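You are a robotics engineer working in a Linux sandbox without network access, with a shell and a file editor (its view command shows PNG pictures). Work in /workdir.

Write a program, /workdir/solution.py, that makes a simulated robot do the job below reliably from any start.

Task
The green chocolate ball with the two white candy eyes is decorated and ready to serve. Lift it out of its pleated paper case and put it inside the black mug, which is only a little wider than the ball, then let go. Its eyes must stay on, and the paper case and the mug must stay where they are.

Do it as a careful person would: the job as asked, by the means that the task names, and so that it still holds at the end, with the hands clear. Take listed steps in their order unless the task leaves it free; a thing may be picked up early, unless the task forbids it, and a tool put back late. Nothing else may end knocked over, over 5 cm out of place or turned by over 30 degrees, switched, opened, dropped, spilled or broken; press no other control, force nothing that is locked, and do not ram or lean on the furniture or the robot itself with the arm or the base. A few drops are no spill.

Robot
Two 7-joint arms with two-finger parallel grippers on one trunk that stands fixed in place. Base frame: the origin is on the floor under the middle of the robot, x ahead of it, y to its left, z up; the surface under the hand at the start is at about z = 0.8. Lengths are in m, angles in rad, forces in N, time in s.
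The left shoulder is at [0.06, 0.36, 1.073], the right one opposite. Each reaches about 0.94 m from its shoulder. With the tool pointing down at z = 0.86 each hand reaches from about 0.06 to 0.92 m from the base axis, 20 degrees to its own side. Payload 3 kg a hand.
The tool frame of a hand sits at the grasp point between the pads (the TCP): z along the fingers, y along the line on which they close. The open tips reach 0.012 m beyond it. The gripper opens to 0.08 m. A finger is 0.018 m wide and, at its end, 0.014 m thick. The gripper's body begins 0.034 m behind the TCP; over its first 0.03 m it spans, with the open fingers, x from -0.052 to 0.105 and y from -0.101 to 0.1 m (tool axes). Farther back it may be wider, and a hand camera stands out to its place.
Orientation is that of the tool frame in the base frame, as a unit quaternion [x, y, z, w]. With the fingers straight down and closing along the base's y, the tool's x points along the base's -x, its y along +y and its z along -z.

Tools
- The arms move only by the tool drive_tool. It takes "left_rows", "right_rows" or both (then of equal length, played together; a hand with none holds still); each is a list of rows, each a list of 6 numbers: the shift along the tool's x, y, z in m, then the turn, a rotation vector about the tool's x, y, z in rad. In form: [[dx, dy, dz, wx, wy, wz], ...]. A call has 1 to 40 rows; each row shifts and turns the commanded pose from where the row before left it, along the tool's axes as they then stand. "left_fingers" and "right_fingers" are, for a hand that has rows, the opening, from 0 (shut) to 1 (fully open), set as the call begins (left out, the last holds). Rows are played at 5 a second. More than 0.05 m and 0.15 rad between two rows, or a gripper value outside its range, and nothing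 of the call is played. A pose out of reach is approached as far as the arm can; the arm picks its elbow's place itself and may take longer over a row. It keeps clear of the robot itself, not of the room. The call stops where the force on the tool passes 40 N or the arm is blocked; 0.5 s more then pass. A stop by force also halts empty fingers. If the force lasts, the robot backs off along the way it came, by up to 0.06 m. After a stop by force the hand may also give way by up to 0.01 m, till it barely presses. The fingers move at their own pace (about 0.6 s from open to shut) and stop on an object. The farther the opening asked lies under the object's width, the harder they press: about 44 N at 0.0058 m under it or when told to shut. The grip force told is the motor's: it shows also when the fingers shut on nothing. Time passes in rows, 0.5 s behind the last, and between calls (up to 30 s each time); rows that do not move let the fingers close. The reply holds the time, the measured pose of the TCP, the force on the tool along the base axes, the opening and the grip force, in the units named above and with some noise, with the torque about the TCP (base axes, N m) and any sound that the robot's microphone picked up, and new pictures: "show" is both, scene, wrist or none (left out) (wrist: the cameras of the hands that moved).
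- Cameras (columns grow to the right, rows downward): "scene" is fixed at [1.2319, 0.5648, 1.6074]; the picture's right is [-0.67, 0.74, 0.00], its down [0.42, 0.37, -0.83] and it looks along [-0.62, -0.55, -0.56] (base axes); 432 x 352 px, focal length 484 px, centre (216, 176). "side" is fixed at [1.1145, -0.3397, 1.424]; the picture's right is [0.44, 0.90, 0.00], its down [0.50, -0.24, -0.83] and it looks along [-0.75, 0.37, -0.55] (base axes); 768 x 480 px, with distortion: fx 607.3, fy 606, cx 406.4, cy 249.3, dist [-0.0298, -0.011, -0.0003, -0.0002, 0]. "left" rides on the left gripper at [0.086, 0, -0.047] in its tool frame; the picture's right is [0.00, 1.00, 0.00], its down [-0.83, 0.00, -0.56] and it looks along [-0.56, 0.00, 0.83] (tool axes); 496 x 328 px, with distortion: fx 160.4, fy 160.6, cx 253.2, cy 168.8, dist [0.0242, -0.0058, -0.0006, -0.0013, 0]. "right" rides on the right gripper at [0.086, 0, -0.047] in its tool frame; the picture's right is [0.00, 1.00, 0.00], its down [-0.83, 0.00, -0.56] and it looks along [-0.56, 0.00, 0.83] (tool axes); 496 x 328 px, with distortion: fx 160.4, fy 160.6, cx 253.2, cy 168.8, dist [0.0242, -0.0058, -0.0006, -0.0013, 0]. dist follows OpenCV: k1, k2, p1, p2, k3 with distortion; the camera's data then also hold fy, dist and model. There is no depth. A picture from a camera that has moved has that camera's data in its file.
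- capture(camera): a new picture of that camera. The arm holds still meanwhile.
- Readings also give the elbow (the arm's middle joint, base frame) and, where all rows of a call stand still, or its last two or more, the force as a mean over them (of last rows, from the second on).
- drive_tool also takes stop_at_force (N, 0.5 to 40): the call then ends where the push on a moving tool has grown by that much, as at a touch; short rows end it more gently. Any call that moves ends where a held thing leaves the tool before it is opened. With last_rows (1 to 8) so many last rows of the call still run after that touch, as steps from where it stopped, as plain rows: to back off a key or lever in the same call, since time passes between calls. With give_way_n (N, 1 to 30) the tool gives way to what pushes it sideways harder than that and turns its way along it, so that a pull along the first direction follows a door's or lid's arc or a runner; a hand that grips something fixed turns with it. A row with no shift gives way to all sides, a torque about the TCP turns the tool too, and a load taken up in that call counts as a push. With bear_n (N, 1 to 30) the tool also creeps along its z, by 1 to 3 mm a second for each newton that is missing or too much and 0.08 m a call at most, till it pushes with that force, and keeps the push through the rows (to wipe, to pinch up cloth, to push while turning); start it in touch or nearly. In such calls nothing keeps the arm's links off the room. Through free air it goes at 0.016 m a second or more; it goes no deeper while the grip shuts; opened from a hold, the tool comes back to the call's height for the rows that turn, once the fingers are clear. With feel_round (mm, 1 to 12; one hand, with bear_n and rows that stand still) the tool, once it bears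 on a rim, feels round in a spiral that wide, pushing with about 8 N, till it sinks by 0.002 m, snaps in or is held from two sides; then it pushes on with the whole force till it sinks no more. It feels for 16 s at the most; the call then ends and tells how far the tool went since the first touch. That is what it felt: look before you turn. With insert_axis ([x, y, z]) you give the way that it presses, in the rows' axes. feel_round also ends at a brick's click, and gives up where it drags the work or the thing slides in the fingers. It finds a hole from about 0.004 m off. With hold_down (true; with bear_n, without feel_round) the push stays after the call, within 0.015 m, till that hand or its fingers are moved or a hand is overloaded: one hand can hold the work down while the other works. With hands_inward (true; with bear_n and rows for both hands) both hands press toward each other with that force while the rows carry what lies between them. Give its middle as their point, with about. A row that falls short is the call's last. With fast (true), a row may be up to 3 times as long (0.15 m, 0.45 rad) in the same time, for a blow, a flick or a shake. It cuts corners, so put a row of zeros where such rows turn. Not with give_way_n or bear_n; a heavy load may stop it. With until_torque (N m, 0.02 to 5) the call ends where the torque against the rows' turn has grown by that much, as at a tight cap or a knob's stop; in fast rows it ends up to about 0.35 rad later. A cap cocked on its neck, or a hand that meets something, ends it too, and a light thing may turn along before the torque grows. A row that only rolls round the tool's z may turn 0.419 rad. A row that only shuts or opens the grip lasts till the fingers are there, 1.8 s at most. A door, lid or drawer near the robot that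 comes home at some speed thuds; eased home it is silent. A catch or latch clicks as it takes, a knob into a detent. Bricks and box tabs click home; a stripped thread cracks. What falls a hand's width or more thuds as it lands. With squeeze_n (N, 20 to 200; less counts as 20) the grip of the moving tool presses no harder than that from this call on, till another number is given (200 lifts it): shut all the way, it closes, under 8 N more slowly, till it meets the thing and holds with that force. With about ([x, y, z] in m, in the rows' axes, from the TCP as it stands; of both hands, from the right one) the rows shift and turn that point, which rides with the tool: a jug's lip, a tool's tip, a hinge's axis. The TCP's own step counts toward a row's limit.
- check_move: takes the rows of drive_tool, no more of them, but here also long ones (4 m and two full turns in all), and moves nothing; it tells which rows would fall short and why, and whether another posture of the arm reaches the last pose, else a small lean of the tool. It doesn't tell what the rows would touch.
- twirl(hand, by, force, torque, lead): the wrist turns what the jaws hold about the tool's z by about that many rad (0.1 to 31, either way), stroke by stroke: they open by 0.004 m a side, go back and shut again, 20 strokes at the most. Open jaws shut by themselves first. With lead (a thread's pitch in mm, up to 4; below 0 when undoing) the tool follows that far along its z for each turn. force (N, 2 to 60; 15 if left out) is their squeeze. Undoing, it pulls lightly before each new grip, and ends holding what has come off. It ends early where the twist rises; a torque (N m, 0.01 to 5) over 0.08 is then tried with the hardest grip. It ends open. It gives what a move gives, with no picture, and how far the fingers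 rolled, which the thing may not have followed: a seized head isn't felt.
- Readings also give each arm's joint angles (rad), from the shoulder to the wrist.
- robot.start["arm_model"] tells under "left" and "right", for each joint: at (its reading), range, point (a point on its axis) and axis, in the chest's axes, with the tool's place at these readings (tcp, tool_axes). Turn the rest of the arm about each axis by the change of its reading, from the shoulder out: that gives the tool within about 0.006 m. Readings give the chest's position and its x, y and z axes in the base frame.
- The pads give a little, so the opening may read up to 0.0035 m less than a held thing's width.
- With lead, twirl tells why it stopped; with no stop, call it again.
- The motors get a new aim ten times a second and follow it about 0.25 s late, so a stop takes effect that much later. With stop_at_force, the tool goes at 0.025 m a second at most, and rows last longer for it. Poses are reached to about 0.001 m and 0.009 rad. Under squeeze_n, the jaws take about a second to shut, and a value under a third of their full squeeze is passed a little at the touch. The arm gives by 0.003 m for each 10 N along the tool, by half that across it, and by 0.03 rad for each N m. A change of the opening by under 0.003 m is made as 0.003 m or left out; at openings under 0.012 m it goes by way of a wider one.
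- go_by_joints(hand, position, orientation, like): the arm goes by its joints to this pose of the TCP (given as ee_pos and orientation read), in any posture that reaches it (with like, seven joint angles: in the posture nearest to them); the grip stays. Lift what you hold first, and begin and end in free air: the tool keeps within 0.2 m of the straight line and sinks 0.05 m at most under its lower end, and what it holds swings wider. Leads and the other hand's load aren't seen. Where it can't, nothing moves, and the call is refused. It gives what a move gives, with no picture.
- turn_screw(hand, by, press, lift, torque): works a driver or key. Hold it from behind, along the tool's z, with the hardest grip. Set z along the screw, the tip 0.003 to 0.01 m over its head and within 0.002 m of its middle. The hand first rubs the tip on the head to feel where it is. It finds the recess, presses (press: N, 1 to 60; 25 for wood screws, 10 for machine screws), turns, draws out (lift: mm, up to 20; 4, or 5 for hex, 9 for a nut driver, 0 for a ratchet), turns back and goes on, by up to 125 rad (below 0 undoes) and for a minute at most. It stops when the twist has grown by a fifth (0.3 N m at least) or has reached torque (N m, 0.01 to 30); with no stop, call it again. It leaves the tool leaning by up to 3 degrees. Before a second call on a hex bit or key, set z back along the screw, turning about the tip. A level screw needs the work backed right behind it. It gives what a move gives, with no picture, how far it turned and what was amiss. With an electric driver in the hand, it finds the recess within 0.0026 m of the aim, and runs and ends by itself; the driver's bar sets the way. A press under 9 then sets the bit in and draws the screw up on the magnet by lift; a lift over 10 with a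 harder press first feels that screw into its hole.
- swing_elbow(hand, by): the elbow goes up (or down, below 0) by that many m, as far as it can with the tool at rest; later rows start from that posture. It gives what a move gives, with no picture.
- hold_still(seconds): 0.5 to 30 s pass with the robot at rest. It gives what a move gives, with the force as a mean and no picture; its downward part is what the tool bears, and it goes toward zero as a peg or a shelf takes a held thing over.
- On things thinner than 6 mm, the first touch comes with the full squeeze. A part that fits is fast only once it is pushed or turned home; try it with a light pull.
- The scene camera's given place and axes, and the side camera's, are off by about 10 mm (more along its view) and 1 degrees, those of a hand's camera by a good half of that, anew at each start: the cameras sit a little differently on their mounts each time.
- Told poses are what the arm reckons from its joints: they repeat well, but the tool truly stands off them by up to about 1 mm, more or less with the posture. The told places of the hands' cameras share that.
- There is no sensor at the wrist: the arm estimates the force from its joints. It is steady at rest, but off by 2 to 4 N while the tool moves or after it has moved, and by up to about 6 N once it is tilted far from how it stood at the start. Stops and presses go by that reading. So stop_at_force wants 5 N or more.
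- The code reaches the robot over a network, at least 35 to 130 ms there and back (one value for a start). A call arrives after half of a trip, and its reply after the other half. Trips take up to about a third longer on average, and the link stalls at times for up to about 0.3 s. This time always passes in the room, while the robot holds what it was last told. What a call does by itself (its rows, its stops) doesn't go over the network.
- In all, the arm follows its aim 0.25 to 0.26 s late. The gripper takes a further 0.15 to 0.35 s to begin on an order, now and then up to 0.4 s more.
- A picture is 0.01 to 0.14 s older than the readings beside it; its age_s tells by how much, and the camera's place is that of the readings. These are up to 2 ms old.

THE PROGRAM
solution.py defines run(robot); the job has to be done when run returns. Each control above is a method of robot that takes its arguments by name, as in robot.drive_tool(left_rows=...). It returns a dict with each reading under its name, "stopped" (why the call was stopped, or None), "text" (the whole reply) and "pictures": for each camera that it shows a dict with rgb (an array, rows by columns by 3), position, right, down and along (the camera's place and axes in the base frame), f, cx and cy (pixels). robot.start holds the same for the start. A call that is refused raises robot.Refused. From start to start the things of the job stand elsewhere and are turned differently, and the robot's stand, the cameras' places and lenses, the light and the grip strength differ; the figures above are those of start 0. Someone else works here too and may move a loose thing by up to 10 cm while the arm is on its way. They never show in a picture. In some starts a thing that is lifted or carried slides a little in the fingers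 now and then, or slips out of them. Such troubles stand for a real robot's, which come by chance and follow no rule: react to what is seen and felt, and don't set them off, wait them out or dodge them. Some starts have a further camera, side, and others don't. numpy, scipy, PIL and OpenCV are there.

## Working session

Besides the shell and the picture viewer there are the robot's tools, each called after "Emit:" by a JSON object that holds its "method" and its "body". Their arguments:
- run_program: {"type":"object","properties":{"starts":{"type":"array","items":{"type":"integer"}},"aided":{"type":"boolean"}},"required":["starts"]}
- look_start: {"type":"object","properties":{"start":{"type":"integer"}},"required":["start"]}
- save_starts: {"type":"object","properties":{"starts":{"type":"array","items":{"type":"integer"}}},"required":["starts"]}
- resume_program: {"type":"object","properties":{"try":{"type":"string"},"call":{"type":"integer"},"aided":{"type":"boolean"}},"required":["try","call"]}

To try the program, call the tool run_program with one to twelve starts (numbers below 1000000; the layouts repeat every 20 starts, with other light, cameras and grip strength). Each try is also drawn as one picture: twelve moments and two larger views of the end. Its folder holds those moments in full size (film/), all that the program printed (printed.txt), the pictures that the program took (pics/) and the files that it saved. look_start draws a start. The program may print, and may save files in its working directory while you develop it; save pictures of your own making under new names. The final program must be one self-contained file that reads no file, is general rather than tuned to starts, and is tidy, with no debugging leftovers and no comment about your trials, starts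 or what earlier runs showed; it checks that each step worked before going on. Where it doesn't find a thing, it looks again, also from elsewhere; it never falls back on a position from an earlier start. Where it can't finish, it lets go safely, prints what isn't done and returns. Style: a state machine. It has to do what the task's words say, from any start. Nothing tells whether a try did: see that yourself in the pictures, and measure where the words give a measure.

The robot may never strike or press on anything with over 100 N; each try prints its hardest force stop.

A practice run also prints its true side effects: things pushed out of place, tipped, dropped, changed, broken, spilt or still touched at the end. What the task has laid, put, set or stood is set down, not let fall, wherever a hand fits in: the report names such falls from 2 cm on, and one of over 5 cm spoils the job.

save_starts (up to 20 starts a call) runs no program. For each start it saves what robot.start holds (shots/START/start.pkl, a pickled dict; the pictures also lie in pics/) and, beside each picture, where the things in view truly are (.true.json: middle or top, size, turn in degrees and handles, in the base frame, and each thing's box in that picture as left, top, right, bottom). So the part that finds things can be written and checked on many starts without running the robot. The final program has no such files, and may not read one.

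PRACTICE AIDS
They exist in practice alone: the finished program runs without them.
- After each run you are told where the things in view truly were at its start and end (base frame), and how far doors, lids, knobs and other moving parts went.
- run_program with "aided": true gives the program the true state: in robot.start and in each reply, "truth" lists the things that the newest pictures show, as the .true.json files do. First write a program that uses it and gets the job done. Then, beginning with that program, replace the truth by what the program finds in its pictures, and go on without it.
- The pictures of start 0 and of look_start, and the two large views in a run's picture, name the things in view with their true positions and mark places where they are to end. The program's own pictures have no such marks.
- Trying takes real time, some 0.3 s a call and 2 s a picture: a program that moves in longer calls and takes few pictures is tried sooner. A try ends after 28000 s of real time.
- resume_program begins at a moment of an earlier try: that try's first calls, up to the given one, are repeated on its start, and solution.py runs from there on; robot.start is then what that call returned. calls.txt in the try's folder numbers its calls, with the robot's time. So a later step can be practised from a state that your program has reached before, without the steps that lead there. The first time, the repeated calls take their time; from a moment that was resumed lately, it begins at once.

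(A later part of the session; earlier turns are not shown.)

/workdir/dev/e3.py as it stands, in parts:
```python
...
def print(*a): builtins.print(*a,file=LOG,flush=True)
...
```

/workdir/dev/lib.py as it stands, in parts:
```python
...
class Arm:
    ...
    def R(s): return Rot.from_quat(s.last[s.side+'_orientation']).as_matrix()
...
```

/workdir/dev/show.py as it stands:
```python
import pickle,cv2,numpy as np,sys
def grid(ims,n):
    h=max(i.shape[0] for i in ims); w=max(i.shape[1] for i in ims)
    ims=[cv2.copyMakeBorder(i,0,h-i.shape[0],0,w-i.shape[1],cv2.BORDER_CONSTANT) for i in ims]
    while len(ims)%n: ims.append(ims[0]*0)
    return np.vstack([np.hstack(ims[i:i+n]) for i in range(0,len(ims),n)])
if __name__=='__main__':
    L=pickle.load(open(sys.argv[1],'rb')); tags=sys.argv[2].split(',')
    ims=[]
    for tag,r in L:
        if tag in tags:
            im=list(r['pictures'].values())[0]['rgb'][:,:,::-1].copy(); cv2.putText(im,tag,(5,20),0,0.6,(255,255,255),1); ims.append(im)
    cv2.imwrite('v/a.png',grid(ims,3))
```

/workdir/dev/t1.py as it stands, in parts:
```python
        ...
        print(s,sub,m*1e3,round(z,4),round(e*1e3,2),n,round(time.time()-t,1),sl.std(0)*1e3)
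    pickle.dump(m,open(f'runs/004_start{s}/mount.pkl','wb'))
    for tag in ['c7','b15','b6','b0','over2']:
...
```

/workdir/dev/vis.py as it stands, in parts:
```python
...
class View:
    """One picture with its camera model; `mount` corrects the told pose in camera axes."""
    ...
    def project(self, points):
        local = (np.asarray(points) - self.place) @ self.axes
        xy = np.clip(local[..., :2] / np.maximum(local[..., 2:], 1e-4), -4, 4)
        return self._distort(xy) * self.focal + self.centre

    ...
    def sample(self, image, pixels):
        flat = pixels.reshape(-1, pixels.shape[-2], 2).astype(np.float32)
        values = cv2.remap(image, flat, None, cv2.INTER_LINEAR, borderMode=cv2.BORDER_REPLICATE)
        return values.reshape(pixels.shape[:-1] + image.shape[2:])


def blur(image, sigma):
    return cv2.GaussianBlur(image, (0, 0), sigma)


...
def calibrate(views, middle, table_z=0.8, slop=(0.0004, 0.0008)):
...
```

Emit:
{"method": "run_program", "body": {"starts": [21,22,23,24,25,27,28,30,31,32,33,34], "aided": true}}

```text
start 21: the program ran to its end; ended at 50 s after 36 calls; force stops 0; side effects: case was pushed out of place; picture: runs/005_start21/film.png
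truly, at the start (base frame, m): chocolate bomb with eyes middle [0.811, 0.053, 0.833], turned -90.0 degrees; mug middle [0.551, 0.01, 0.847], turned -8.0 degrees; short flameless candle middle [0.848, -0.188, 0.875], turned -50.0 degrees; skull stopper middle [0.956, -0.122, 0.945], turned -108.0 degrees; right eye of the bomb middle [0.813, 0.044, 0.866], turned -116.0 degrees; left eye of the bomb middle [0.805, 0.06, 0.866], turned -79.0 degrees; skeleton hand ornament middle [0.798, 0.218, 0.821], turned -90.0 degrees; round piping nozzle middle [0.672, -0.394, 0.814], turned -4.0 degrees; bat stopper middle [0.959, 0.003, 0.934], turned -95.0 degrees; grass piping nozzle middle [0.751, -0.394, 0.814], turned -177.0 degrees; food brush middle [0.883, 0.02, 0.842], turned -111.0 degrees; small bowl middle [0.867, -0.006, 0.82], turned -90.0 degrees; paper case of the bomb with eyes middle [0.812, 0.05, 0.815], turned -70.0 degrees; potion bottle middle [0.956, -0.122, 0.864], turned -108.0 degrees
truly, at the end (base frame, m): chocolate bomb with eyes middle [0.534, 0.014, 0.905], turned -105.0 degrees; mug middle [0.55, 0.01, 0.847], turned -8.0 degrees; right eye of the bomb middle [0.531, 0.007, 0.938], turned -130.0 degrees; left eye of the bomb middle [0.527, 0.025, 0.937], turned -95.0 degrees; paper case of the bomb with eyes middle [0.535, 0.011, 0.889], turned -82.0 degrees; short flameless candle middle [0.848, -0.188, 0.875], turned -50.0 degrees; small bowl middle [0.867, -0.006, 0.82], turned -88.0 degrees; food brush middle [0.883, 0.019, 0.842], turned -110.0 degrees; bat stopper middle [0.959, 0.003, 0.934], turned -95.0 degrees; skull stopper middle [0.956, -0.122, 0.945], turned -108.0 degrees; string lights middle [0.911, 0.078, 0.81]; skeleton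 hand ornament middle [0.798, 0.218, 0.821], turned -90.0 degrees; potion bottle middle [0.959, 0.003, 0.858], turned -95.0 degrees; potion bottle middle [0.956, -0.122, 0.864], turned -108.0 degrees; lace cloth middle [0.936, 0.08, 0.8], its own corners [[0.638, 0.48, 0.8], [0.638, -0.32, 0.8], [1.235, -0.32, 0.8], [1.235, 0.48, 0.8]], 100% lying open; wooden spatula middle [0.54, -0.27, 0.669], turned -90.0 degrees
truly, parts that move: remote off button slides from 0 (shut) to 2 (open) mm: -0 at the start, -0 to -0 on the way, -0 at the end; remote on button slides from 0 (shut) to 2 (open) mm: -0 at the start, -0 to -0 on the way, -0 at the end

start 22: the program ran to its end; ended at 51 s after 36 calls; force stops 0; side effects: case was pushed out of place; picture: runs/005_start22/film.png
truly, at the start (base frame, m): chocolate bomb with eyes middle [0.811, 0.053, 0.833], turned -90.0 degrees; mug middle [0.528, 0.006, 0.847], turned 113.0 degrees; round piping nozzle middle [0.672, -0.394, 0.814], turned -4.0 degrees; short flameless candle middle [0.848, -0.188, 0.875], turned -50.0 degrees; grass piping nozzle middle [0.751, -0.394, 0.814], turned -177.0 degrees; round-tip piping bag middle [0.669, -0.488, 0.82]
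truly, at the end (base frame, m): chocolate bomb with eyes middle [0.535, -0.008, 0.908], turned -104.0 degrees; mug middle [0.527, 0.006, 0.847], turned 113.0 degrees; right eye of the bomb middle [0.531, -0.022, 0.938], turned -131.0 degrees; left eye of the bomb middle [0.527, -0.005, 0.941], turned -94.0 degrees; paper case of the bomb with eyes middle [0.537, -0.007, 0.889], turned -87.0 degrees; short flameless candle middle [0.848, -0.188, 0.875], turned -50.0 degrees; small bowl middle [0.867, -0.006, 0.82], turned -90.0 degrees; food brush middle [0.883, 0.02, 0.842], turned -111.0 degrees; skull stopper middle [0.956, -0.122, 0.945], turned -108.0 degrees; bat stopper middle [0.959, 0.003, 0.934], turned -95.0 degrees; string lights middle [0.911, 0.078, 0.81]; potion bottle middle [0.956, -0.122, 0.864], turned -108.0 degrees; round piping nozzle middle [0.672, -0.394, 0.814], turned -4.0 degrees; potion bottle middle [0.959, 0.003, 0.858], turned -95.0 degrees; skeleton hand ornament middle [0.798, 0.218, 0.821], turned -90.0 degrees; grass piping nozzle middle [0.751, -0.394, 0.814], turned -177.0 degrees
truly, parts that move: remote off button slides from 0 (shut) to 2 (open) mm: -0 at the start, -0 to -0 on the way, -0 at the end; remote on button slides from 0 (shut) to 2 (open) mm: -0 at the start, -0 to -0 on the way, -0 at the end

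start 23: the program ran to its end; ended at 48 s after 35 calls; force stops 0; side effects: none; picture: runs/005_start23/film.png
truly, at the start (base frame, m): chocolate bomb with eyes middle [0.762, 0.053, 0.833], turned -90.0 degrees; mug middle [0.413, 0.022, 0.847], turned -42.0 degrees; short flameless candle middle [0.798, -0.188, 0.875], turned -50.0 degrees; round piping nozzle middle [0.622, -0.394, 0.814], turned -4.0 degrees; grass piping nozzle middle [0.701, -0.394, 0.814], turned -177.0 degrees; skull stopper middle [0.906, -0.122, 0.945], turned -108.0 degrees; left eye of the bomb middle [0.756, 0.059, 0.866], turned -79.0 degrees; skeleton hand ornament middle [0.748, 0.217, 0.821], turned -90.0 degrees; right eye of the bomb middle [0.763, 0.043, 0.866], turned -116.0 degrees; round-tip piping bag middle [0.619, -0.488, 0.82]
truly, at the end (base frame, m): chocolate bomb with eyes middle [0.765, -0.094, 0.832], turned 108.0 degrees; mug middle [0.413, 0.022, 0.847], turned -41.0 degrees; right eye of the bomb middle [0.75, -0.068, 0.848], turned 65.0 degrees; left eye of the bomb middle [0.76, -0.075, 0.86], turned 123.0 degrees; paper case of the bomb with eyes middle [0.761, 0.05, 0.815], turned -70.0 degrees; short flameless candle middle [0.798, -0.188, 0.875], turned -50.0 degrees; small bowl middle [0.818, -0.006, 0.82], turned -88.0 degrees; food brush middle [0.833, 0.02, 0.842], turned -110.0 degrees; skeleton hand ornament middle [0.748, 0.217, 0.821], turned -90.0 degrees; round piping nozzle middle [0.622, -0.394, 0.814], turned -4.0 degrees
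truly, parts that move: remote off button slides from 0 (shut) to 2 (open) mm: -0 at the start, -0 to -0 on the way, -0 at the end; remote on button slides from 0 (shut) to 2 (open) mm: -0 at the start, -0 to -0 on the way, -0 at the end

start 24: the program ran to its end; ended at 50 s after 36 calls; force stops 0; side effects: case was pushed out of place; picture: runs/005_start24/film.png
truly, at the start (base frame, m): chocolate bomb with eyes middle [0.811, 0.053, 0.833], turned -90.0 degrees; mug middle [0.552, -0.179, 0.847], turned -118.0 degrees; left eye of the bomb middle [0.805, 0.06, 0.866], turned -79.0 degrees; right eye of the bomb middle [0.813, 0.044, 0.866], turned -116.0 degrees; skeleton hand ornament middle [0.798, 0.218, 0.821], turned -90.0 degrees; round piping nozzle middle [0.672, -0.394, 0.814], turned -4.0 degrees; paper case of the bomb with eyes middle [0.812, 0.05, 0.815], turned -70.0 degrees; short flameless candle middle [0.848, -0.188, 0.875], turned -50.0 degrees; grass piping nozzle middle [0.751, -0.394, 0.814], turned -177.0 degrees; round-tip piping bag middle [0.669, -0.488, 0.82]; grass-tip piping bag middle [0.752, -0.488, 0.821]; food brush middle [0.883, 0.02, 0.842], turned -111.0 degrees
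truly, at the end (base frame, m): chocolate bomb with eyes middle [0.557, -0.165, 0.909], turned -113.0 degrees; mug middle [0.551, -0.179, 0.847], turned -117.0 degrees; right eye of the bomb middle [0.547, -0.181, 0.937], turned -140.0 degrees; left eye of the bomb middle [0.546, -0.164, 0.941], turned -104.0 degrees; paper case of the bomb with eyes middle [0.565, -0.159, 0.892], turned -91.0 degrees; short flameless candle middle [0.848, -0.188, 0.875], turned -50.0 degrees; round piping nozzle middle [0.672, -0.394, 0.814], turned -4.0 degrees; grass piping nozzle middle [0.751, -0.394, 0.814], turned -177.0 degrees; round-tip piping bag middle [0.669, -0.488, 0.82]; grass-tip piping bag middle [0.752, -0.488, 0.821]; skull stopper middle [0.956, -0.122, 0.945], turned -108.0 degrees; eye dish middle [0.855, -0.41, 0.807], turned -90.0 degrees; small bowl middle [0.867, -0.006, 0.82], turned -90.0 degrees; food brush middle [0.883, 0.02, 0.842], turned -111.0 degrees; potion bottle middle [0.956, -0.122, 0.864], turned -108.0 degrees; bat stopper middle [0.959, 0.003, 0.934], turned -95.0 degrees
truly, parts that move: remote off button slides from 0 (shut) to 2 (open) mm: -0 at the start, -0 to -0 on the way, -0 at the end; remote on button slides from 0 (shut) to 2 (open) mm: -0 at the start, -0 to -0 on the way, -0 at the end

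start 25: the program ran to its end; ended at 47 s after 36 calls; force stops 0; side effects: none; picture: runs/005_start25/film.png
truly, at the start (base frame, m): chocolate bomb with eyes middle [0.761, 0.053, 0.833], turned -90.0 degrees; mug middle [0.388, 0.019, 0.847], turned 20.0 degrees; skeleton hand ornament middle [0.748, 0.218, 0.821], turned -90.0 degrees; left eye of the bomb middle [0.755, 0.06, 0.866], turned -79.0 degrees; short flameless candle middle [0.798, -0.188, 0.875], turned -50.0 degrees; right eye of the bomb middle [0.763, 0.044, 0.866], turned -116.0 degrees; resin skull middle [0.934, 0.262, 0.875], turned -50.0 degrees; round piping nozzle middle [0.622, -0.394, 0.814], turned -4.0 degrees; skull stopper middle [0.906, -0.122, 0.945], turned -108.0 degrees; paper case of the bomb with eyes middle [0.762, 0.05, 0.815], turned -70.0 degrees; remote off button middle [0.666, 0.57, 0.815], slid to -0.0 (shut 0.0, open 0.002); remote on button middle [0.701, 0.57, 0.815], slid to -0.0 (shut 0.0, open 0.002); candle remote middle [0.68, 0.57, 0.807], turned -90.0 degrees; grass piping nozzle middle [0.701, -0.394, 0.814], turned -177.0 degrees
truly, at the end (base frame, m): chocolate bomb with eyes middle [0.37, 0.013, 0.839], turned -115.0 degrees; mug middle [0.388, 0.019, 0.847], turned 20.0 degrees; right eye of the bomb middle [0.368, 0.004, 0.872], turned -141.0 degrees; left eye of the bomb middle [0.368, 0.021, 0.872], turned -104.0 degrees; paper case of the bomb with eyes middle [0.762, 0.05, 0.815], turned -70.0 degrees; short flameless candle middle [0.798, -0.188, 0.875], turned -50.0 degrees; small bowl middle [0.817, -0.006, 0.82], turned -90.0 degrees; food brush middle [0.833, 0.02, 0.842], turned -111.0 degrees; round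 piping nozzle middle [0.622, -0.394, 0.814], turned -4.0 degrees
truly, parts that move: remote off button slides from 0 (shut) to 2 (open) mm: -0 at the start, -0 to -0 on the way, -0 at the end; remote on button slides from 0 (shut) to 2 (open) mm: -0 at the start, -0 to -0 on the way, -0 at the end; left table drawer slides from 0 (shut) to 360 (open) mm: 0 at the start, 0 to 0 on the way, 0 at the end

start 27: the program ran to its end; ended at 45 s after 36 calls; force stops 0; side effects: case was pushed out of place; case is still touched; picture: runs/005_start27/film.png
truly, at the start (base frame, m): chocolate bomb with eyes middle [0.762, 0.053, 0.833], turned -90.0 degrees; mug middle [0.416, -0.251, 0.847], turned -111.0 degrees; round piping nozzle middle [0.622, -0.394, 0.814], turned -4.0 degrees; grass piping nozzle middle [0.701, -0.394, 0.814], turned -177.0 degrees; round-tip piping bag middle [0.619, -0.488, 0.82]; left eye of the bomb middle [0.756, 0.059, 0.866], turned -79.0 degrees; grass-tip piping bag middle [0.702, -0.488, 0.821]; right eye of the bomb middle [0.763, 0.043, 0.866], turned -116.0 degrees; short flameless candle middle [0.798, -0.188, 0.875], turned -50.0 degrees; skeleton hand ornament middle [0.748, 0.217, 0.821], turned -90.0 degrees; eye dish middle [0.805, -0.41, 0.807], turned -90.0 degrees; paper case of the bomb with eyes middle [0.762, 0.05, 0.815], turned -70.0 degrees; skull stopper middle [0.906, -0.122, 0.945], turned -108.0 degrees; food brush middle [0.833, 0.02, 0.842], turned -111.0 degrees; paper case middle [0.815, -0.535, 0.814], turned -90.0 degrees; bat stopper middle [0.909, 0.003, 0.934], turned -95.0 degrees
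truly, at the end (base frame, m): chocolate bomb with eyes middle [0.468, -0.305, 0.994], turned -124.0 degrees; mug middle [0.416, -0.251, 0.847], turned -111.0 degrees; paper case of the bomb with eyes middle [0.469, -0.307, 0.975], turned -104.0 degrees; right eye of the bomb middle [0.462, -0.315, 1.026], turned -150.0 degrees; left eye of the bomb middle [0.465, -0.297, 1.027], turned -113.0 degrees; round piping nozzle middle [0.622, -0.394, 0.814], turned -4.0 degrees; round-tip piping bag middle [0.619, -0.488, 0.82]; grass piping nozzle middle [0.701, -0.394, 0.814], turned -177.0 degrees; grass-tip piping bag middle [0.702, -0.488, 0.821]; short flameless candle middle [0.798, -0.188, 0.875], turned -50.0 degrees; eye dish middle [0.805, -0.41, 0.807], turned -90.0 degrees

start 28: the program ran to its end; ended at 48 s after 36 calls; force stops 0; side effects: none; picture: runs/005_start28/film.png
truly, at the start (base frame, m): chocolate bomb with eyes middle [0.711, 0.003, 0.833], turned -90.0 degrees; mug middle [0.326, -0.05, 0.847], turned -68.0 degrees; short flameless candle middle [0.748, -0.238, 0.875], turned -50.0 degrees; round piping nozzle middle [0.572, -0.444, 0.814], turned -4.0 degrees; grass piping nozzle middle [0.651, -0.444, 0.814], turned -177.0 degrees; left eye of the bomb middle [0.705, 0.009, 0.866], turned -79.0 degrees; skull stopper middle [0.856, -0.172, 0.945], turned -108.0 degrees; skeleton hand ornament middle [0.698, 0.167, 0.821], turned -90.0 degrees; right eye of the bomb middle [0.713, -0.007, 0.866], turned -116.0 degrees; candy eye middle [0.731, -0.448, 0.806], turned 40.0 degrees; candy eye middle [0.751, -0.44, 0.806], turned -170.0 degrees; round-tip piping bag middle [0.569, -0.538, 0.82]; candy eye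 middle [0.74, -0.461, 0.806], turned 50.0 degrees; grass-tip piping bag middle [0.652, -0.538, 0.821]; candy eye middle [0.766, -0.432, 0.806], turned 180.0 degrees; candy eye middle [0.763, -0.452, 0.806], turned -20.0 degrees
truly, at the end (base frame, m): chocolate bomb with eyes middle [0.319, -0.033, 0.839], turned -121.0 degrees; mug middle [0.326, -0.05, 0.847], turned -68.0 degrees; right eye of the bomb middle [0.316, -0.042, 0.872], turned -148.0 degrees; left eye of the bomb middle [0.317, -0.024, 0.872], turned -110.0 degrees; paper case of the bomb with eyes middle [0.712, 0.001, 0.815], turned -75.0 degrees; short flameless candle middle [0.748, -0.238, 0.875], turned -50.0 degrees; round-tip piping bag middle [0.569, -0.538, 0.82]; small bowl middle [0.767, -0.056, 0.82], turned -90.0 degrees; round piping nozzle middle [0.572, -0.444, 0.814], turned -4.0 degrees; food brush middle [0.783, -0.03, 0.842], turned -111.0 degrees
truly, parts that move: remote off button slides from 0 (shut) to 2 (open) mm: -0 at the start, -0 to -0 on the way, -0 at the end

start 30: the program ran to its end; ended at 43 s after 36 calls; force stops 0; side effects: none; picture: runs/005_start30/film.png
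truly, at the start (base frame, m): chocolate bomb with eyes middle [0.762, 0.053, 0.833], turned -90.0 degrees; mug middle [0.52, -0.014, 0.847], turned -107.0 degrees; short flameless candle middle [0.798, -0.188, 0.875], turned -50.0 degrees; round piping nozzle middle [0.622, -0.394, 0.814], turned -4.0 degrees; right eye of the bomb middle [0.763, 0.043, 0.866], turned -116.0 degrees; skull stopper middle [0.906, -0.122, 0.945], turned -108.0 degrees; left eye of the bomb middle [0.756, 0.059, 0.866], turned -79.0 degrees; skeleton hand ornament middle [0.748, 0.217, 0.821], turned -90.0 degrees; grass piping nozzle middle [0.701, -0.394, 0.814], turned -177.0 degrees; food brush middle [0.833, 0.02, 0.842], turned -111.0 degrees; small bowl middle [0.817, -0.006, 0.82], turned -90.0 degrees; paper case of the bomb with eyes middle [0.762, 0.05, 0.815], turned -70.0 degrees; bat stopper middle [0.909, 0.003, 0.934], turned -95.0 degrees; round-tip piping bag middle [0.619, -0.488, 0.82]; potion bottle middle [0.906, -0.122, 0.864], turned -108.0 degrees
truly, at the end (base frame, m): chocolate bomb with eyes middle [0.526, 0.004, 0.839], turned -104.0 degrees; mug middle [0.52, -0.014, 0.847], turned -107.0 degrees; right eye of the bomb middle [0.525, -0.005, 0.872], turned -130.0 degrees; left eye of the bomb middle [0.521, 0.012, 0.872], turned -93.0 degrees; paper case of the bomb with eyes middle [0.762, 0.05, 0.815], turned -70.0 degrees; short flameless candle middle [0.798, -0.188, 0.875], turned -50.0 degrees; small bowl middle [0.817, -0.006, 0.82], turned -90.0 degrees; food brush middle [0.833, 0.02, 0.842], turned -111.0 degrees; bat stopper middle [0.909, 0.003, 0.934], turned -95.0 degrees; skull stopper middle [0.906, -0.122, 0.945], turned -108.0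 degrees; string lights middle [0.861, 0.078, 0.81]; potion bottle middle [0.906, -0.122, 0.864], turned -108.0 degrees; potion bottle middle [0.909, 0.003, 0.858], turned -95.0 degrees; skeleton hand ornament middle [0.748, 0.217, 0.821], turned -90.0 degrees; lace cloth middle [0.887, 0.08, 0.8], its own corners [[0.588, 0.48, 0.8], [0.588, -0.32, 0.8], [1.185, -0.32, 0.8], [1.185, 0.48, 0.8]], 100% lying open; round piping nozzle middle [0.622, -0.394, 0.814], turned -4.0 degrees

start 31: the program ran to its end; ended at 50 s after 36 calls; force stops 0; side effects: none; picture: runs/005_start31/film.png
truly, at the start (base frame, m): chocolate bomb with eyes middle [0.812, 0.103, 0.833], turned -90.0 degrees; mug middle [0.478, -0.228, 0.847], turned -67.0 degrees; round piping nozzle middle [0.672, -0.344, 0.814], turned -4.0 degrees; grass piping nozzle middle [0.751, -0.344, 0.814], turned -177.0 degrees; round-tip piping bag middle [0.669, -0.438, 0.82]; short flameless candle middle [0.848, -0.138, 0.875], turned -50.0 degrees; grass-tip piping bag middle [0.752, -0.438, 0.821]; paper case of the bomb with eyes middle [0.812, 0.1, 0.815], turned -70.0 degrees; candy eye middle [0.831, -0.348, 0.806], turned 40.0 degrees
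truly, at the end (base frame, m): chocolate bomb with eyes middle [0.471, -0.209, 0.839], turned -107.0 degrees; mug middle [0.478, -0.228, 0.847], turned -67.0 degrees; right eye of the bomb middle [0.448, -0.223, 0.86], turned -125.0 degrees; left eye of the bomb middle [0.446, -0.205, 0.862], turned -106.0 degrees; round piping nozzle middle [0.672, -0.344, 0.814], turned -4.0 degrees; round-tip piping bag middle [0.669, -0.438, 0.82]; grass piping nozzle middle [0.751, -0.344, 0.814], turned -177.0 degrees; grass-tip piping bag middle [0.752, -0.438, 0.821]; candy eye middle [0.831, -0.348, 0.806], turned 40.0 degrees; short flameless candle middle [0.848, -0.138, 0.875], turned -50.0 degrees; candy eye middle [0.84, -0.361, 0.806], turned 50.0 degrees; candy eye middle [0.851, -0.34, 0.806], turned -170.0 degrees; candy eye middle [0.843, -0.379, 0.806], turned -100.0 degrees; eye dish middle [0.855, -0.36, 0.807], turned -90.0 degrees; candy eye middle [0.855, -0.366, 0.806], turned -90.0 degrees; candy eye middle [0.863, -0.352, 0.806], turned -20.0 degrees

start 32: the program ran to its end; ended at 49 s after 36 calls; force stops 0; side effects: case was pushed out of place; picture: runs/005_start32/film.png
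truly, at the start (base frame, m): chocolate bomb with eyes middle [0.811, 0.053, 0.833], turned -90.0 degrees; mug middle [0.477, -0.229, 0.847], turned 171.0 degrees; left eye of the bomb middle [0.805, 0.06, 0.866], turned -79.0 degrees; right eye of the bomb middle [0.813, 0.044, 0.866], turned -116.0 degrees; skeleton hand ornament middle [0.798, 0.218, 0.821], turned -90.0 degrees; round piping nozzle middle [0.672, -0.394, 0.814], turned -4.0 degrees; paper case of the bomb with eyes middle [0.812, 0.05, 0.815], turned -70.0 degrees; short flameless candle middle [0.848, -0.188, 0.875], turned -50.0 degrees; grass piping nozzle middle [0.751, -0.394, 0.814], turned -177.0 degrees; round-tip piping bag middle [0.669, -0.488, 0.82]; food brush middle [0.883, 0.02, 0.842], turned -111.0 degrees; bat stopper middle [0.959, 0.003, 0.934], turned -95.0 degrees
truly, at the end (base frame, m): chocolate bomb with eyes middle [0.492, -0.234, 0.91], turned -118.0 degrees; mug middle [0.477, -0.229, 0.847], turned 171.0 degrees; right eye of the bomb middle [0.481, -0.249, 0.939], turned -146.0 degrees; left eye of the bomb middle [0.482, -0.231, 0.942], turned -109.0 degrees; paper case of the bomb with eyes middle [0.5, -0.228, 0.893], turned -98.0 degrees; round piping nozzle middle [0.672, -0.394, 0.814], turned -4.0 degrees; round-tip piping bag middle [0.669, -0.488, 0.82]; grass piping nozzle middle [0.751, -0.394, 0.814], turned -177.0 degrees; short flameless candle middle [0.848, -0.188, 0.875], turned -50.0 degrees; grass-tip piping bag middle [0.752, -0.488, 0.821]; candy eye middle [0.831, -0.398, 0.806], turned 40.0 degrees; candy eye middle [0.84, -0.411, 0.806], turned 50.0 degrees; candy eye middle [0.851, -0.39, 0.806], turned -170.0 degrees; candy eye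 middle [0.843, -0.429, 0.806], turned -100.0 degrees; eye dish middle [0.855, -0.41, 0.807], turned -90.0 degrees; candy eye middle [0.866, -0.382, 0.806], turned -180.0 degrees
truly, parts that move: left table drawer slides from 0 (shut) to 360 (open) mm: 0 at the start, 0 to 0 on the way, 0 at the end

start 33: the program ran to its end; ended at 47 s after 36 calls; force stops 0; side effects: none; picture: runs/005_start33/film.png
truly, at the start (base frame, m): chocolate bomb with eyes middle [0.812, 0.053, 0.833], turned -90.0 degrees; mug middle [0.57, 0.03, 0.847], turned 15.0 degrees; short flameless candle middle [0.848, -0.188, 0.875], turned -50.0 degrees; skull stopper middle [0.956, -0.122, 0.945], turned -108.0 degrees; round piping nozzle middle [0.672, -0.394, 0.814], turned -4.0 degrees; grass piping nozzle middle [0.751, -0.394, 0.814], turned -177.0 degrees; right eye of the bomb middle [0.813, 0.043, 0.866], turned -116.0 degrees
truly, at the end (base frame, m): chocolate bomb with eyes middle [0.552, 0.028, 0.839], turned -95.0 degrees; mug middle [0.57, 0.031, 0.847], turned 15.0 degrees; right eye of the bomb middle [0.532, 0.027, 0.866], turned -105.0 degrees; left eye of the bomb middle [0.527, 0.042, 0.857], turned -96.0 degrees; paper case of the bomb with eyes middle [0.812, 0.051, 0.815], turned -70.0 degrees; food brush middle [0.883, 0.02, 0.842], turned -111.0 degrees; small bowl middle [0.867, -0.006, 0.82], turned -90.0 degrees; short flameless candle middle [0.848, -0.188, 0.875], turned -50.0 degrees; bat stopper middle [0.959, 0.003, 0.934], turned -95.0 degrees; skull stopper middle [0.956, -0.122, 0.945], turned -108.0 degrees; skeleton hand ornament middle [0.798, 0.217, 0.821], turned -90.0 degrees; string lights middle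 [0.911, 0.078, 0.81]; potion bottle middle [0.959, 0.003, 0.858], turned -95.0 degrees; potion bottle middle [0.956, -0.122, 0.864], turned -108.0 degrees; lace cloth middle [0.937, 0.08, 0.8], its own corners [[0.638, 0.48, 0.8], [0.638, -0.32, 0.8], [1.235, -0.32, 0.8], [1.235, 0.48, 0.8]], 100% lying open; tall flameless candle middle [1.009, 0.115, 0.895], turned -90.0 degrees

start 34: the program ran to its end; ended at 46 s after 36 calls; force stops 0; side effects: none; picture: runs/005_start34/film.png
truly, at the start (base frame, m): chocolate bomb with eyes middle [0.761, 0.003, 0.833], turned -90.0 degrees; mug middle [0.484, -0.222, 0.847], turned 38.0 degrees; round piping nozzle middle [0.622, -0.444, 0.814], turned -4.0 degrees; round-tip piping bag middle [0.619, -0.538, 0.82]; grass piping nozzle middle [0.701, -0.444, 0.814], turned -177.0 degrees; left eye of the bomb middle [0.755, 0.01, 0.866], turned -79.0 degrees; right eye of the bomb middle [0.763, -0.006, 0.866], turned -116.0 degrees; grass-tip piping bag middle [0.702, -0.538, 0.821]; short flameless candle middle [0.798, -0.238, 0.875], turned -50.0 degrees; skeleton hand ornament middle [0.748, 0.168, 0.821], turned -90.0 degrees; paper case of the bomb with eyes middle [0.762, 0.0, 0.815], turned -70.0 degrees
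truly, at the end (base frame, m): chocolate bomb with eyes middle [0.471, -0.232, 0.839], turned -119.0 degrees; mug middle [0.484, -0.222, 0.847], turned 38.0 degrees; right eye of the bomb middle [0.468, -0.241, 0.872], turned -145.0 degrees; left eye of the bomb middle [0.469, -0.223, 0.872], turned -107.0 degrees; round piping nozzle middle [0.622, -0.444, 0.814], turned -4.0 degrees; grass piping nozzle middle [0.701, -0.444, 0.814], turned -177.0 degrees; short flameless candle middle [0.798, -0.238, 0.875], turned -50.0 degrees; round-tip piping bag middle [0.619, -0.538, 0.82]; grass-tip piping bag middle [0.702, -0.538, 0.821]; eye dish middle [0.805, -0.46, 0.807], turned -90.0 degrees; skull stopper middle [0.906, -0.172, 0.945], turned -108.0 degrees; small bowl middle [0.817, -0.056, 0.82], turned -90.0 degrees; paper case of the bomb with eyes middle [0.762, 0.0, 0.815], turned -70.0 degrees; food brush middle [0.833, -0.03, 0.842], turned -111.0 degrees; potion bottle middle [0.906, -0.172, 0.864], turned -108.0 degrees
truly, parts that move: remote off button slides from 0 (shut) to 2 (open) mm: -0 at the start, -0 to -0 on the way, -0 at the end; remote on button slides from 0 (shut) to 2 (open) mm: -0 at the start, -0 to -0 on the way, -0 at the end
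```

```bash
cd /workdir; for s in 21 22 23 24 25 27 28 30 31 32 33 34; do f=runs/005_start$s/log.txt; echo "== $s $(grep DZ $f) $(grep lean $f | tail -1 | awk '{print $3}') open: $(grep -B1 ' lift ' $f | head -1 | awk '{print $(NF-2), $(NF-1)}') tipz $(grep -B1 ' b0 ' $f | head -1 | cut -c1-50) stop: $(grep -c stopped $f)"; grep -E " (b0|grip|lift|over|in) " $f | sed 's/.*rel/rel/; s/mug.*//' | tr -s ' ' | tr '\n' ' '; echo; done; grep -A12 " lift2 " runs/005_start23/log.txt | cut -c1-330;  grep -E "  (lost|up)" runs/005_start23/log.txt | cut -c1-60
```

```text
== 21 DZ -0.002 0.1 open: 0.0666 18.2 tipz go [0.8099 0.0535 0.8429] err [ 0.1  0.2 -0. ] [ 0 stop: 1
rel [-1. 0. 10.]  rel [-1. -3. 11.]  rel [-1. -2. 10.]  rel [-2. -3. 10.]  go [0.5324 0.0156 0.9085] err [ 0.6 -0.1 9.5] [ 0. 0. -0.0067] stopped in row 5 (left hand): the force on the tool changed by as much as was asked; the commanded pose now lies on the row's line, as far along as the tool got [-0.3, 1.3, -0.1] 0.0666 18.0 44.9 rel [-2. -3. 9.]  
== 22 DZ -0.008 0.1 open: 0.0635 16.9 tipz go [0.8099 0.0535 0.8369] err [0.  0.5 2. ] [-0.00 stop: 1
rel [-1. -5. 2.]  rel [-0. -1. 2.]  rel [-0. 0. 2.]  rel [-0. -1. 2.]  go [ 0.5347 -0.0107 0.9085] err [ 0.6 0.6 10. ] [ 0. 0. -0.0004] stopped in row 5 (left hand): the force on the tool changed by as much as was asked; the commanded pose now lies on the row's line, as far along as the tool got [1.6, -1.9, 0.2] 0.0639 18.6 45.3 rel [-0. -1. 2.]  
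== 23 DZ -0.002 0.0 open: 0.0619 16.7 tipz go [0.762 0.053 0.843] err [-0.3  0.  -0.7] [-0.00 stop: 2
rel [-0. 0. 9.]  rel [ 1. -0. 10.]  rel [ 1. -0. 13.]  go [0.3989 0.0347 0.99 ] err [27.9 1.9 -4.5] [-0.003 -0.0074 0.0266] stopped in row 13 (left hand): the held thing left the tool; the commanded pose is now the measured one [0.3, 0.2, 1.0] 0.035 0.4 37.9 rel [-298. 157. 156.]  stopped in row 13 (left hand): the held thing left the tool; the commanded pose is now the measured one 
== 24 DZ -0.008 0.1 open: 0.0634 18.5 tipz go [0.8099 0.0535 0.8369] err [0.  0.  1.8] [ 0.00 stop: 1
rel [-0. -6. 2.]  rel [ 0. -1. 2.]  rel [-0. -1. 2.]  rel [-1. -1. 2.]  go [ 0.5613 -0.1615 0.9085] err [ 0.2 0. 12.4] [ 0.0034 0.0029 -0.002 ] stopped in row 5 (left hand): the force on the tool changed by as much as was asked; the commanded pose now lies on the row's line, as far along as the tool got [-0.6, 0.5, 1.0] 0.0634 18.5 45.2 rel [-0. -1. 2.]  
== 25 DZ -0.002 0.0 open: 0.0617 17.4 tipz go [0.761 0.053 0.843] err [ 0.1 -0.1 -0.2] [ 0.00 stop: 0
rel [ 0. 0. 10.]  rel [-1. 0. 10.]  rel [-1. 0. 16.]  rel [-0. 0. 20.]  rel [-1. 1. 21.]  
== 27 DZ -0.008 0.0 open: 0.0718 20.1 tipz go [0.762 0.053 0.837] err [-0.5 -1.7  2.4] [-0.00 stop: 0
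rel [ 0. -0. 4.]  rel [1. 2. 4.]  rel [1. 2. 4.]  rel [1. 2. 4.]  rel [1. 1. 5.]  
== 28 DZ -0.002 0.0 open: 0.0623 17.2 tipz go [0.711 0.003 0.843] err [ 0.5  0.  -1.9] [ 0.00 stop: 0
rel [ 0. -0. 7.]  rel [-0. 0. 8.]  rel [-1. 1. 8.]  rel [-1. 0. 14.]  rel [-1. -0. 14.]  
== 30 DZ 0.0 0.0 open: 0.0619 18.1 tipz go [0.762 0.053 0.845] err [ 0.3 -0.4  0.4] [0.    stop: 0
rel [ 0. 0. 12.]  rel [ 0. 0. 12.]  rel [ 0. 0. 12.]  rel [ 0. 0. 15.]  rel [-0. 1. 15.]  
== 31 DZ -0.005 0.02 open: 0.0621 18.6 tipz go [0.8118 0.1031 0.84  ] err [0.2 0.5 0.4] [-0.00 stop: 0
rel [ 1. -2. 6.]  rel [ 1. -1. 7.]  rel [ 4. -0. 7.]  rel [ 3. -1. 8.]  rel [3. 0. 8.]  
== 32 DZ -0.008 0.1 open: 0.063 19.0 tipz go [0.8099 0.0535 0.8369] err [-0.4 -1.1  1.2] [-0 stop: 1
rel [-2. -2. 1.]  rel [-1. -1. 2.]  rel [-2. -0. 1.]  rel [-2. -0. 2.]  go [ 0.4949 -0.2304 0.9085] err [ 0.5 -0.2 13.3] [-0.0035 0.0063 -0.0018] stopped in row 5 (left hand): the force on the tool changed by as much as was asked; the commanded pose now lies on the row's line, as far along as the tool got [0.8, -0.3, -0.8] 0.0632 19.9 44.4 rel [-1. -0. 1.]  
== 33 DZ 0.008 0.1 open: 0.0602 18.5 tipz go [0.8109 0.0535 0.8529] err [-0.3  0.8 -0.2] [0. stop: 1
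rel [ 0. -1. 20.]  rel [ 1. 0. 20.]  rel [ 1. 0. 19.]  rel [ 0. -0. 18.]  go [0.5524 0.0237 0.9085] err [-0.7 0.2 11.1] [ 0.0032 -0.0031 -0.0006] stopped in row 4 (left hand): the held thing left the tool; the commanded pose is now the measured one [1.5, -0.5, 0.5] 0.0449 0.0 42.1 rel [ 2. 3. 81.]  
== 34 DZ 0.008 0.0 open: 0.0603 18.5 tipz go [0.761 0.003 0.853] err [-0.3  0.3 -0.8] [ 0.00 stop: 0
rel [-0. -0. 19.]  rel [-1. 0. 19.]  rel [-1. 0. 18.]  rel [-0. -0. 18.]  rel [-1. 0. 18.]  
   lift2 ball [0.762 0.053 0.94 ] rel [ 0. -0. 13.] mug [0.399 0.035 0.895] case [0.761, 0.05, 0.815]
go [0.3989 0.0347 0.99  ] err [27.9  1.9 -4.5] [-0.003  -0.0074  0.0266] stopped in row 13 (left hand): the held thing left the tool; the commanded pose is now the measured one [0.3, 0.2, 1.0] 0.035 0.4 37.9
   over ball [ 0.754 -0.048  0.832] rel [-298.  157.  156.] mug [0.399 0.034 0.895] case [0.761, 0.05, 0.815]
LOST clock: 37.9
left_ee_pos: [0.4268, 0.0366, 0.9855]
left_orientation: [0.361, 0.933, 0.0, 0.004]
left_force: [0.3, 0.2, 1.0]
left_wrist_torque: [-0.13, 0.23, 0.06]
left_opening: 0.035
left_grasp_force: 0.4
left_joint angles: [0.428, -0.065, 0.293, 2.384, 0.024, 0.813, -0.033]
left_elbow: [0.1031, 0.314, 1.3929]
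right_ee_pos: [0.3497, -0.5495, 1.2]
   lost ball [ 0.758 -0.062  0.832] rel [-310.  150.  156.] 
   lost1 ball [ 0.765 -0.094  0.832] rel [-337.  131.  155.]
   lost2 ball [ 0.765 -0.094  0.832] rel [-337.  131.  155.]
   up ball [ 0.765 -0.094  0.832] rel [-338.  131.  255.] mu
   up2 ball [ 0.765 -0.094  0.832] rel [-266.  159.  168.] m
```

View /workdir/runs/005_start23/film.png

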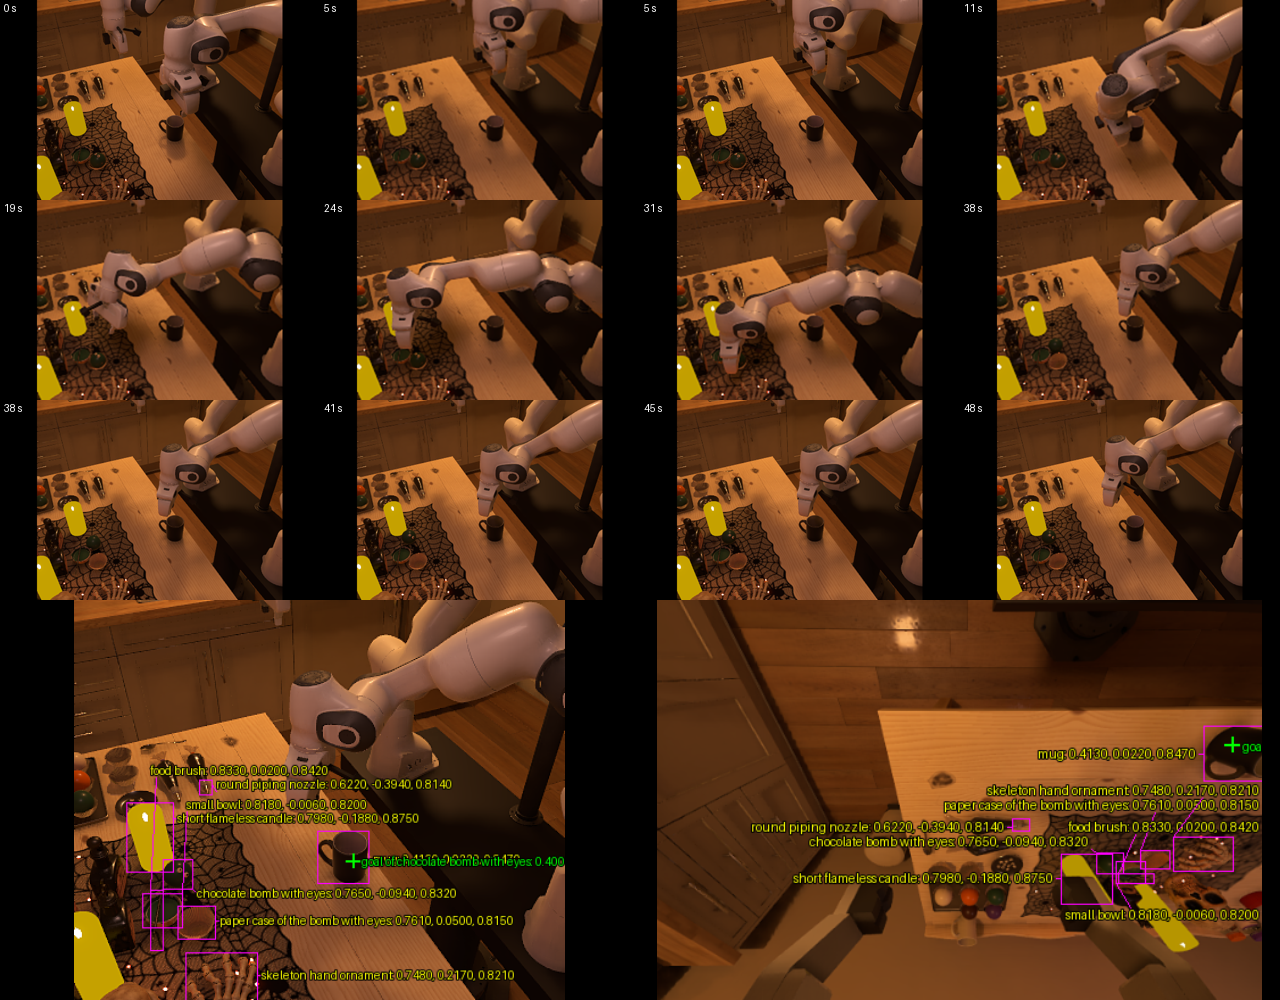

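```bash
cd /workdir; grep -B1 -E " (b0|grip|lift|lift2) " runs/005_start23/log.txt | cut -c1-130; grep -A30 LOST runs/005_start23/log.txt | grep -iE "sound|hear|thud|micro"; ls runs/005_start23/film; grep -B1 -E " (over2|in) " runs/005_start33/log.txt | cut -c1-130; grep -il -E "sound|thud" runs/005_start*/log.txt; python3 - <<'E'
import pickle
for s in (23,33,30):
  for t,r in pickle.load(open(f'runs/005_start{s}/log.pkl','rb')):
    if t in('over','in','rel'): print(s,t,[ (k,v) for k,v in r.items() if not k.startswith(('left','right','chest','pict','truth','text'))])
E
```

```text
go [0.762 0.053 0.843] err [-0.3  0.  -0.7] [-0.0055  0.0032 -0.0029]  [0.6, -0.1, 1.9] 0.0801 0.1 28.6
   b0 ball [0.762 0.053 0.833] rel [-0.  0.  9.] mug [0.399 0.035 0.895] case [0.762, 0.05, 0.815]
   grip ball [0.761 0.053 0.833] rel [ 1. -0. 10.] mug [0.399 0.035 0.895] case [0.762, 0.05, 0.815]
go [0.7617 0.053  0.8825] err [-0.2 -0.1  0.1] [ 0.0035 -0.0028  0.0053]  [1.3, -0.4, 1.0] 0.0619 16.7 33.0
   lift ball [0.761 0.053 0.87 ] rel [ 1. -0. 13.] mug [0.399 0.035 0.895] case [0.761, 0.05, 0.815]
go [0.7615 0.0529 0.9526] err [ 0.7  0.2 -0. ] [-0.0023  0.0086 -0.0025]  [1.2, -0.5, 1.4] 0.0619 16.4 34.5
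   lift2 ball [0.762 0.053 0.94 ] rel [ 0. -0. 13.] mug [0.399 0.035 0.895] case [0.761, 0.05, 0.815]
heard: thud
00_0s.png
01_5s.png
02_5s.png
03_11s.png
04_19s.png
05_24s.png
06_31s.png
07_38s.png
08_38s.png
09_41s.png
10_45s.png
11_48s.png
go [0.5516 0.0251 0.95  ] err [ 0.2 -1.5  1.2] [-0.0069 -0.0021 -0.0006]  [0.9, -0.3, -0.7] 0.0602 17.5 40.0
   over2 ball [0.551 0.025 0.931] rel [ 2.  1. 20.] mug [0.552 0.025 0.895] case [0.812, 0.051, 0.815]
go [0.5524 0.0237 0.9085] err [-0.7  0.2 11.1] [ 0.0032 -0.0031 -0.0006] stopped in row 4 (left hand): the held thing left the too
   in ball [0.552 0.028 0.839] rel [ 2.  3. 81.] mug [0.552 0.026 0.895] case [0.812, 0.051, 0.815]
runs/005_start23/log.txt
23 over [('stopped', None), ('clock', 37.9), ('heard', 'thud'), ('stopped in row 13 (left hand)', 'the held thing left the tool; the commanded pose is now the measured one'), ('taken', '')]
33 over [('stopped', None), ('clock', 38.9), ('taken', '')]
33 in [('stopped', None), ('clock', 42.1), ('stopped in row 4 (left hand)', 'the held thing left the tool; the commanded pose is now the measured one'), ('taken', '')]
33 rel [('stopped', None), ('clock', 44.0), ('taken', '')]
30 over [('stopped', None), ('clock', 35.6), ('taken', '')]
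30 in [('stopped', None), ('clock', 38.9), ('taken', '')]
30 rel [('stopped', None), ('clock', 40.6), ('taken', '')]
```

```bash
cd /workdir; cat > dev/data.py <<'E'
import sys,pickle,time,glob,os; sys.path.insert(0,'/workdir/dev')
import numpy as np, cv2
from show import grid
np.set_printoptions(precision=1,suppress=True,linewidth=200)
RUNS=sorted(glob.glob('/workdir/runs/005_start*'))
def load(run): return dict(pickle.load(open(run+'/log.pkl','rb')))
def thing(r,name):
    for t in r['truth']:
        if t['name']==name: return t
def ball(r):
    t=thing(r,'chocolate bomb with eyes'); return None if t is None else np.array(t['centre'])
def mug(r):
    m=thing(r,'mug')
    if m is None: return None
    a=np.radians(m['yaw']); mc=np.array(m['centre'])-0.019*np.array([np.cos(a),np.sin(a),0]); mc[2]=0.895; return mc
def mount(run): return pickle.load(open(run+'/mount.pkl','rb'))
def pic(r): return list(r['pictures'].values())[0]
def bright(rgb): return np.clip((rgb[:,:,::-1]/255)**0.6*330,0,255).astype(np.uint8)
E
cat > dev/t2.py <<'E'
from data import *
from vis import *
for run in RUNS:
    L=load(run); b=ball(L['b6']); out=[]
    for sub in ['c0 c1 c2 c3 c4','c0 c1 c2 c3 c4 b15','c0 c1 c2 c3 c4 b15 b6']:
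        views=[View(pic(L[i])) for i in sub.split()]
        m,z,e,n,sl=calibrate(views,b+[-0.05,0,0])
        out.append(f'{m*1e3} z{(z-0.8)*1e3:.1f}')
    pickle.dump(m,open(run+'/mount.pkl','wb'))
    print(run[-2:],' | '.join(out),round(e*1e3,2))
    errs=[l.split('err')[1].split(']')[0] for l in open(run+'/log.txt') if l.startswith('go')][1:6]
    bad=[e for e in errs if max(abs(float(x)) for x in e.strip(' [').split())>3]
    if bad: print('   short',[errs.index(x) for x in bad],bad)
E
python3 dev/t2.py
```

```text
21 [ 2.4 -0.7  4.9 -3.6 -0.7  3.9] z0.7 | [ 2.3 -0.7  4.5 -3.6 -0.5  3.7] z1.0 | [ 2.3 -0.7  4.2 -3.7 -0.4  3.6] z1.2 0.2
22 [ 3.1  0.4 -7.9  4.8 -6.6 -2.6] z-0.3 | [ 3.1  0.4 -8.6  4.8 -6.5 -2.6] z-0.2 | [ 3.   0.4 -8.8  4.7 -6.5 -2.7] z-0.1 0.27
23 [ 8.1  4.7  3.7  3.4 -7.8  1.3] z-0.4 | [ 8.1  4.7  3.   3.3 -7.8  1.2] z-0.3 | [ 8.   4.7  3.   3.2 -7.6  1. ] z-0.2 0.23
24 [ 0.2 -2.2 -1.8  5.   4.4 -0.1] z-1.1 | [-0.3 -2.1 -1.8  4.8  5.3 -1.7] z-0.6 | [-0.5 -2.1 -1.9  4.7  5.6 -2.2] z-0.3 0.26
25 [ 7.4  4.4  2.2 -1.7 -8.5 15.7] z-2.1 | [ 6.   4.3 -0.1 -2.6 -5.6 11.2] z-1.1 | [ 5.8  4.2 -0.5 -2.8 -5.1 10.8] z-0.9 0.28
27 [-5.  -1.9  6.6  7.9  2.4 -3.4] z0.2 | [-5.3 -1.7  7.1  7.9  2.9 -4.2] z0.5 | [-5.3 -1.6  7.3  8.   2.9 -4.4] z0.5 0.18
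28 [ 0.1  2.5 -4.   3.2  5.7 -2.6] z-1.5 | [-0.5  2.5 -4.3  3.   6.8 -5.8] z-1.1 | [-0.6  2.5 -4.4  3.1  7.  -6.4] z-1.1 0.35
30 [-1.4  2.1  1.   4.4 -0.6 -7. ] z-2.5 | [-1.4  2.2  1.7  4.4 -0.5 -6.7] z-2.3 | [-1.5  2.   2.   4.  -0.3 -7.1] z-2.1 0.29
31 [ 8.4  2.5  4.8  4.9 -1.9  0.8] z-0.6 | [ 8.7  2.6  4.7  5.1 -2.6  1.9] z-0.9 | [ 8.3  2.7  4.3  4.9 -1.9  0.7] z-0.6 0.25
32 [ 4.9  5.2 -3.9 -7.1 -2.3 -2.4] z-1.3 | [ 4.6  5.2 -4.2 -7.1 -1.7 -3.3] z-1.0 | [ 4.5  5.3 -4.1 -7.2 -1.4 -3.5] z-0.9 0.24
33 [-0.9  1.5 -1.7 -1.7  8.3  8.2] z-0.7 | [-1.4  1.6 -2.1 -1.8  9.2  6.8] z-0.3 | [-1.5  1.6 -2.2 -1.7  9.4  6.4] z-0.3 0.24
34 [-0.5 -1.8 -2.3 -5.5 -3.5  3.9] z-0.5 | [-0.6 -1.9 -2.6 -5.6 -3.3  3.6] z-0.4 | [-0.7 -1.9 -2.8 -5.7 -3.1  3.3] z-0.3 0.27
```

```bash
cd /workdir; cat > dev/t3.py <<'E'
from data import *
from vis import *
def greenness(view):
    rgb=blur(view.rgb,0.7); R,G,B=rgb[...,0],rgb[...,1],rgb[...,2]
    lit=R>np.percentile(R,50); k=np.median(G[lit]/R[lit]); kb=np.median(B[lit]/R[lit])
    return (G-k*R)/(G+k*R+16), (B-kb*R)/(B+kb*R+16)
ims=[];ims2=[]
for run in RUNS[2:12:2]+RUNS[3:4]:
    L=load(run); m=mount(run); row=[]
    for tag in ['c0','over','over2','in']:
        if tag not in L: row.append(np.zeros((100,240,3),np.uint8)); continue
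        v=View(pic(L[tag]),m); c=mug(L[tag])
        if c is None: c=mug(L['c0'])
        a=np.linspace(0,2*np.pi,240)[None,:]; r=np.linspace(0.028,0.048,100)[:,None]
        P=c+np.stack([r*np.cos(a),r*np.sin(a),0*r*a],-1)
        im=bright(v.sample(v.rgb,v.project(P))); im[::10,:6]=255; im[50,:12]=(0,255,0)
        row.append(im)
    ims.append(np.hstack(row))
    row=[]
    for tag in ['c0','c4','b15','b6','over','up2']:
        v=View(pic(L[tag]),m); b=ball(L[tag]) 
        if b is None: row.append(np.zeros((160,160,3),np.uint8)); continue
        g,bl=greenness(v); c=v.project(b); h=0.032*1.6*160/((b-v.place)@v.axes[:,2]); k=80/h
        M=np.array([[k,0,80-k*c[0]],[0,k,80-k*c[1]]])
        row.append(cv2.applyColorMap(cv2.warpAffine(np.clip(g*700+50,0,255).astype(np.uint8),M,(160,160)),cv2.COLORMAP_JET))
    ims2.append(np.hstack(row))
cv2.imwrite('v/a.png',grid([np.vstack(ims),np.vstack(ims2)],2))
E
python3 dev/t3.py
```

```text
(no output)
```

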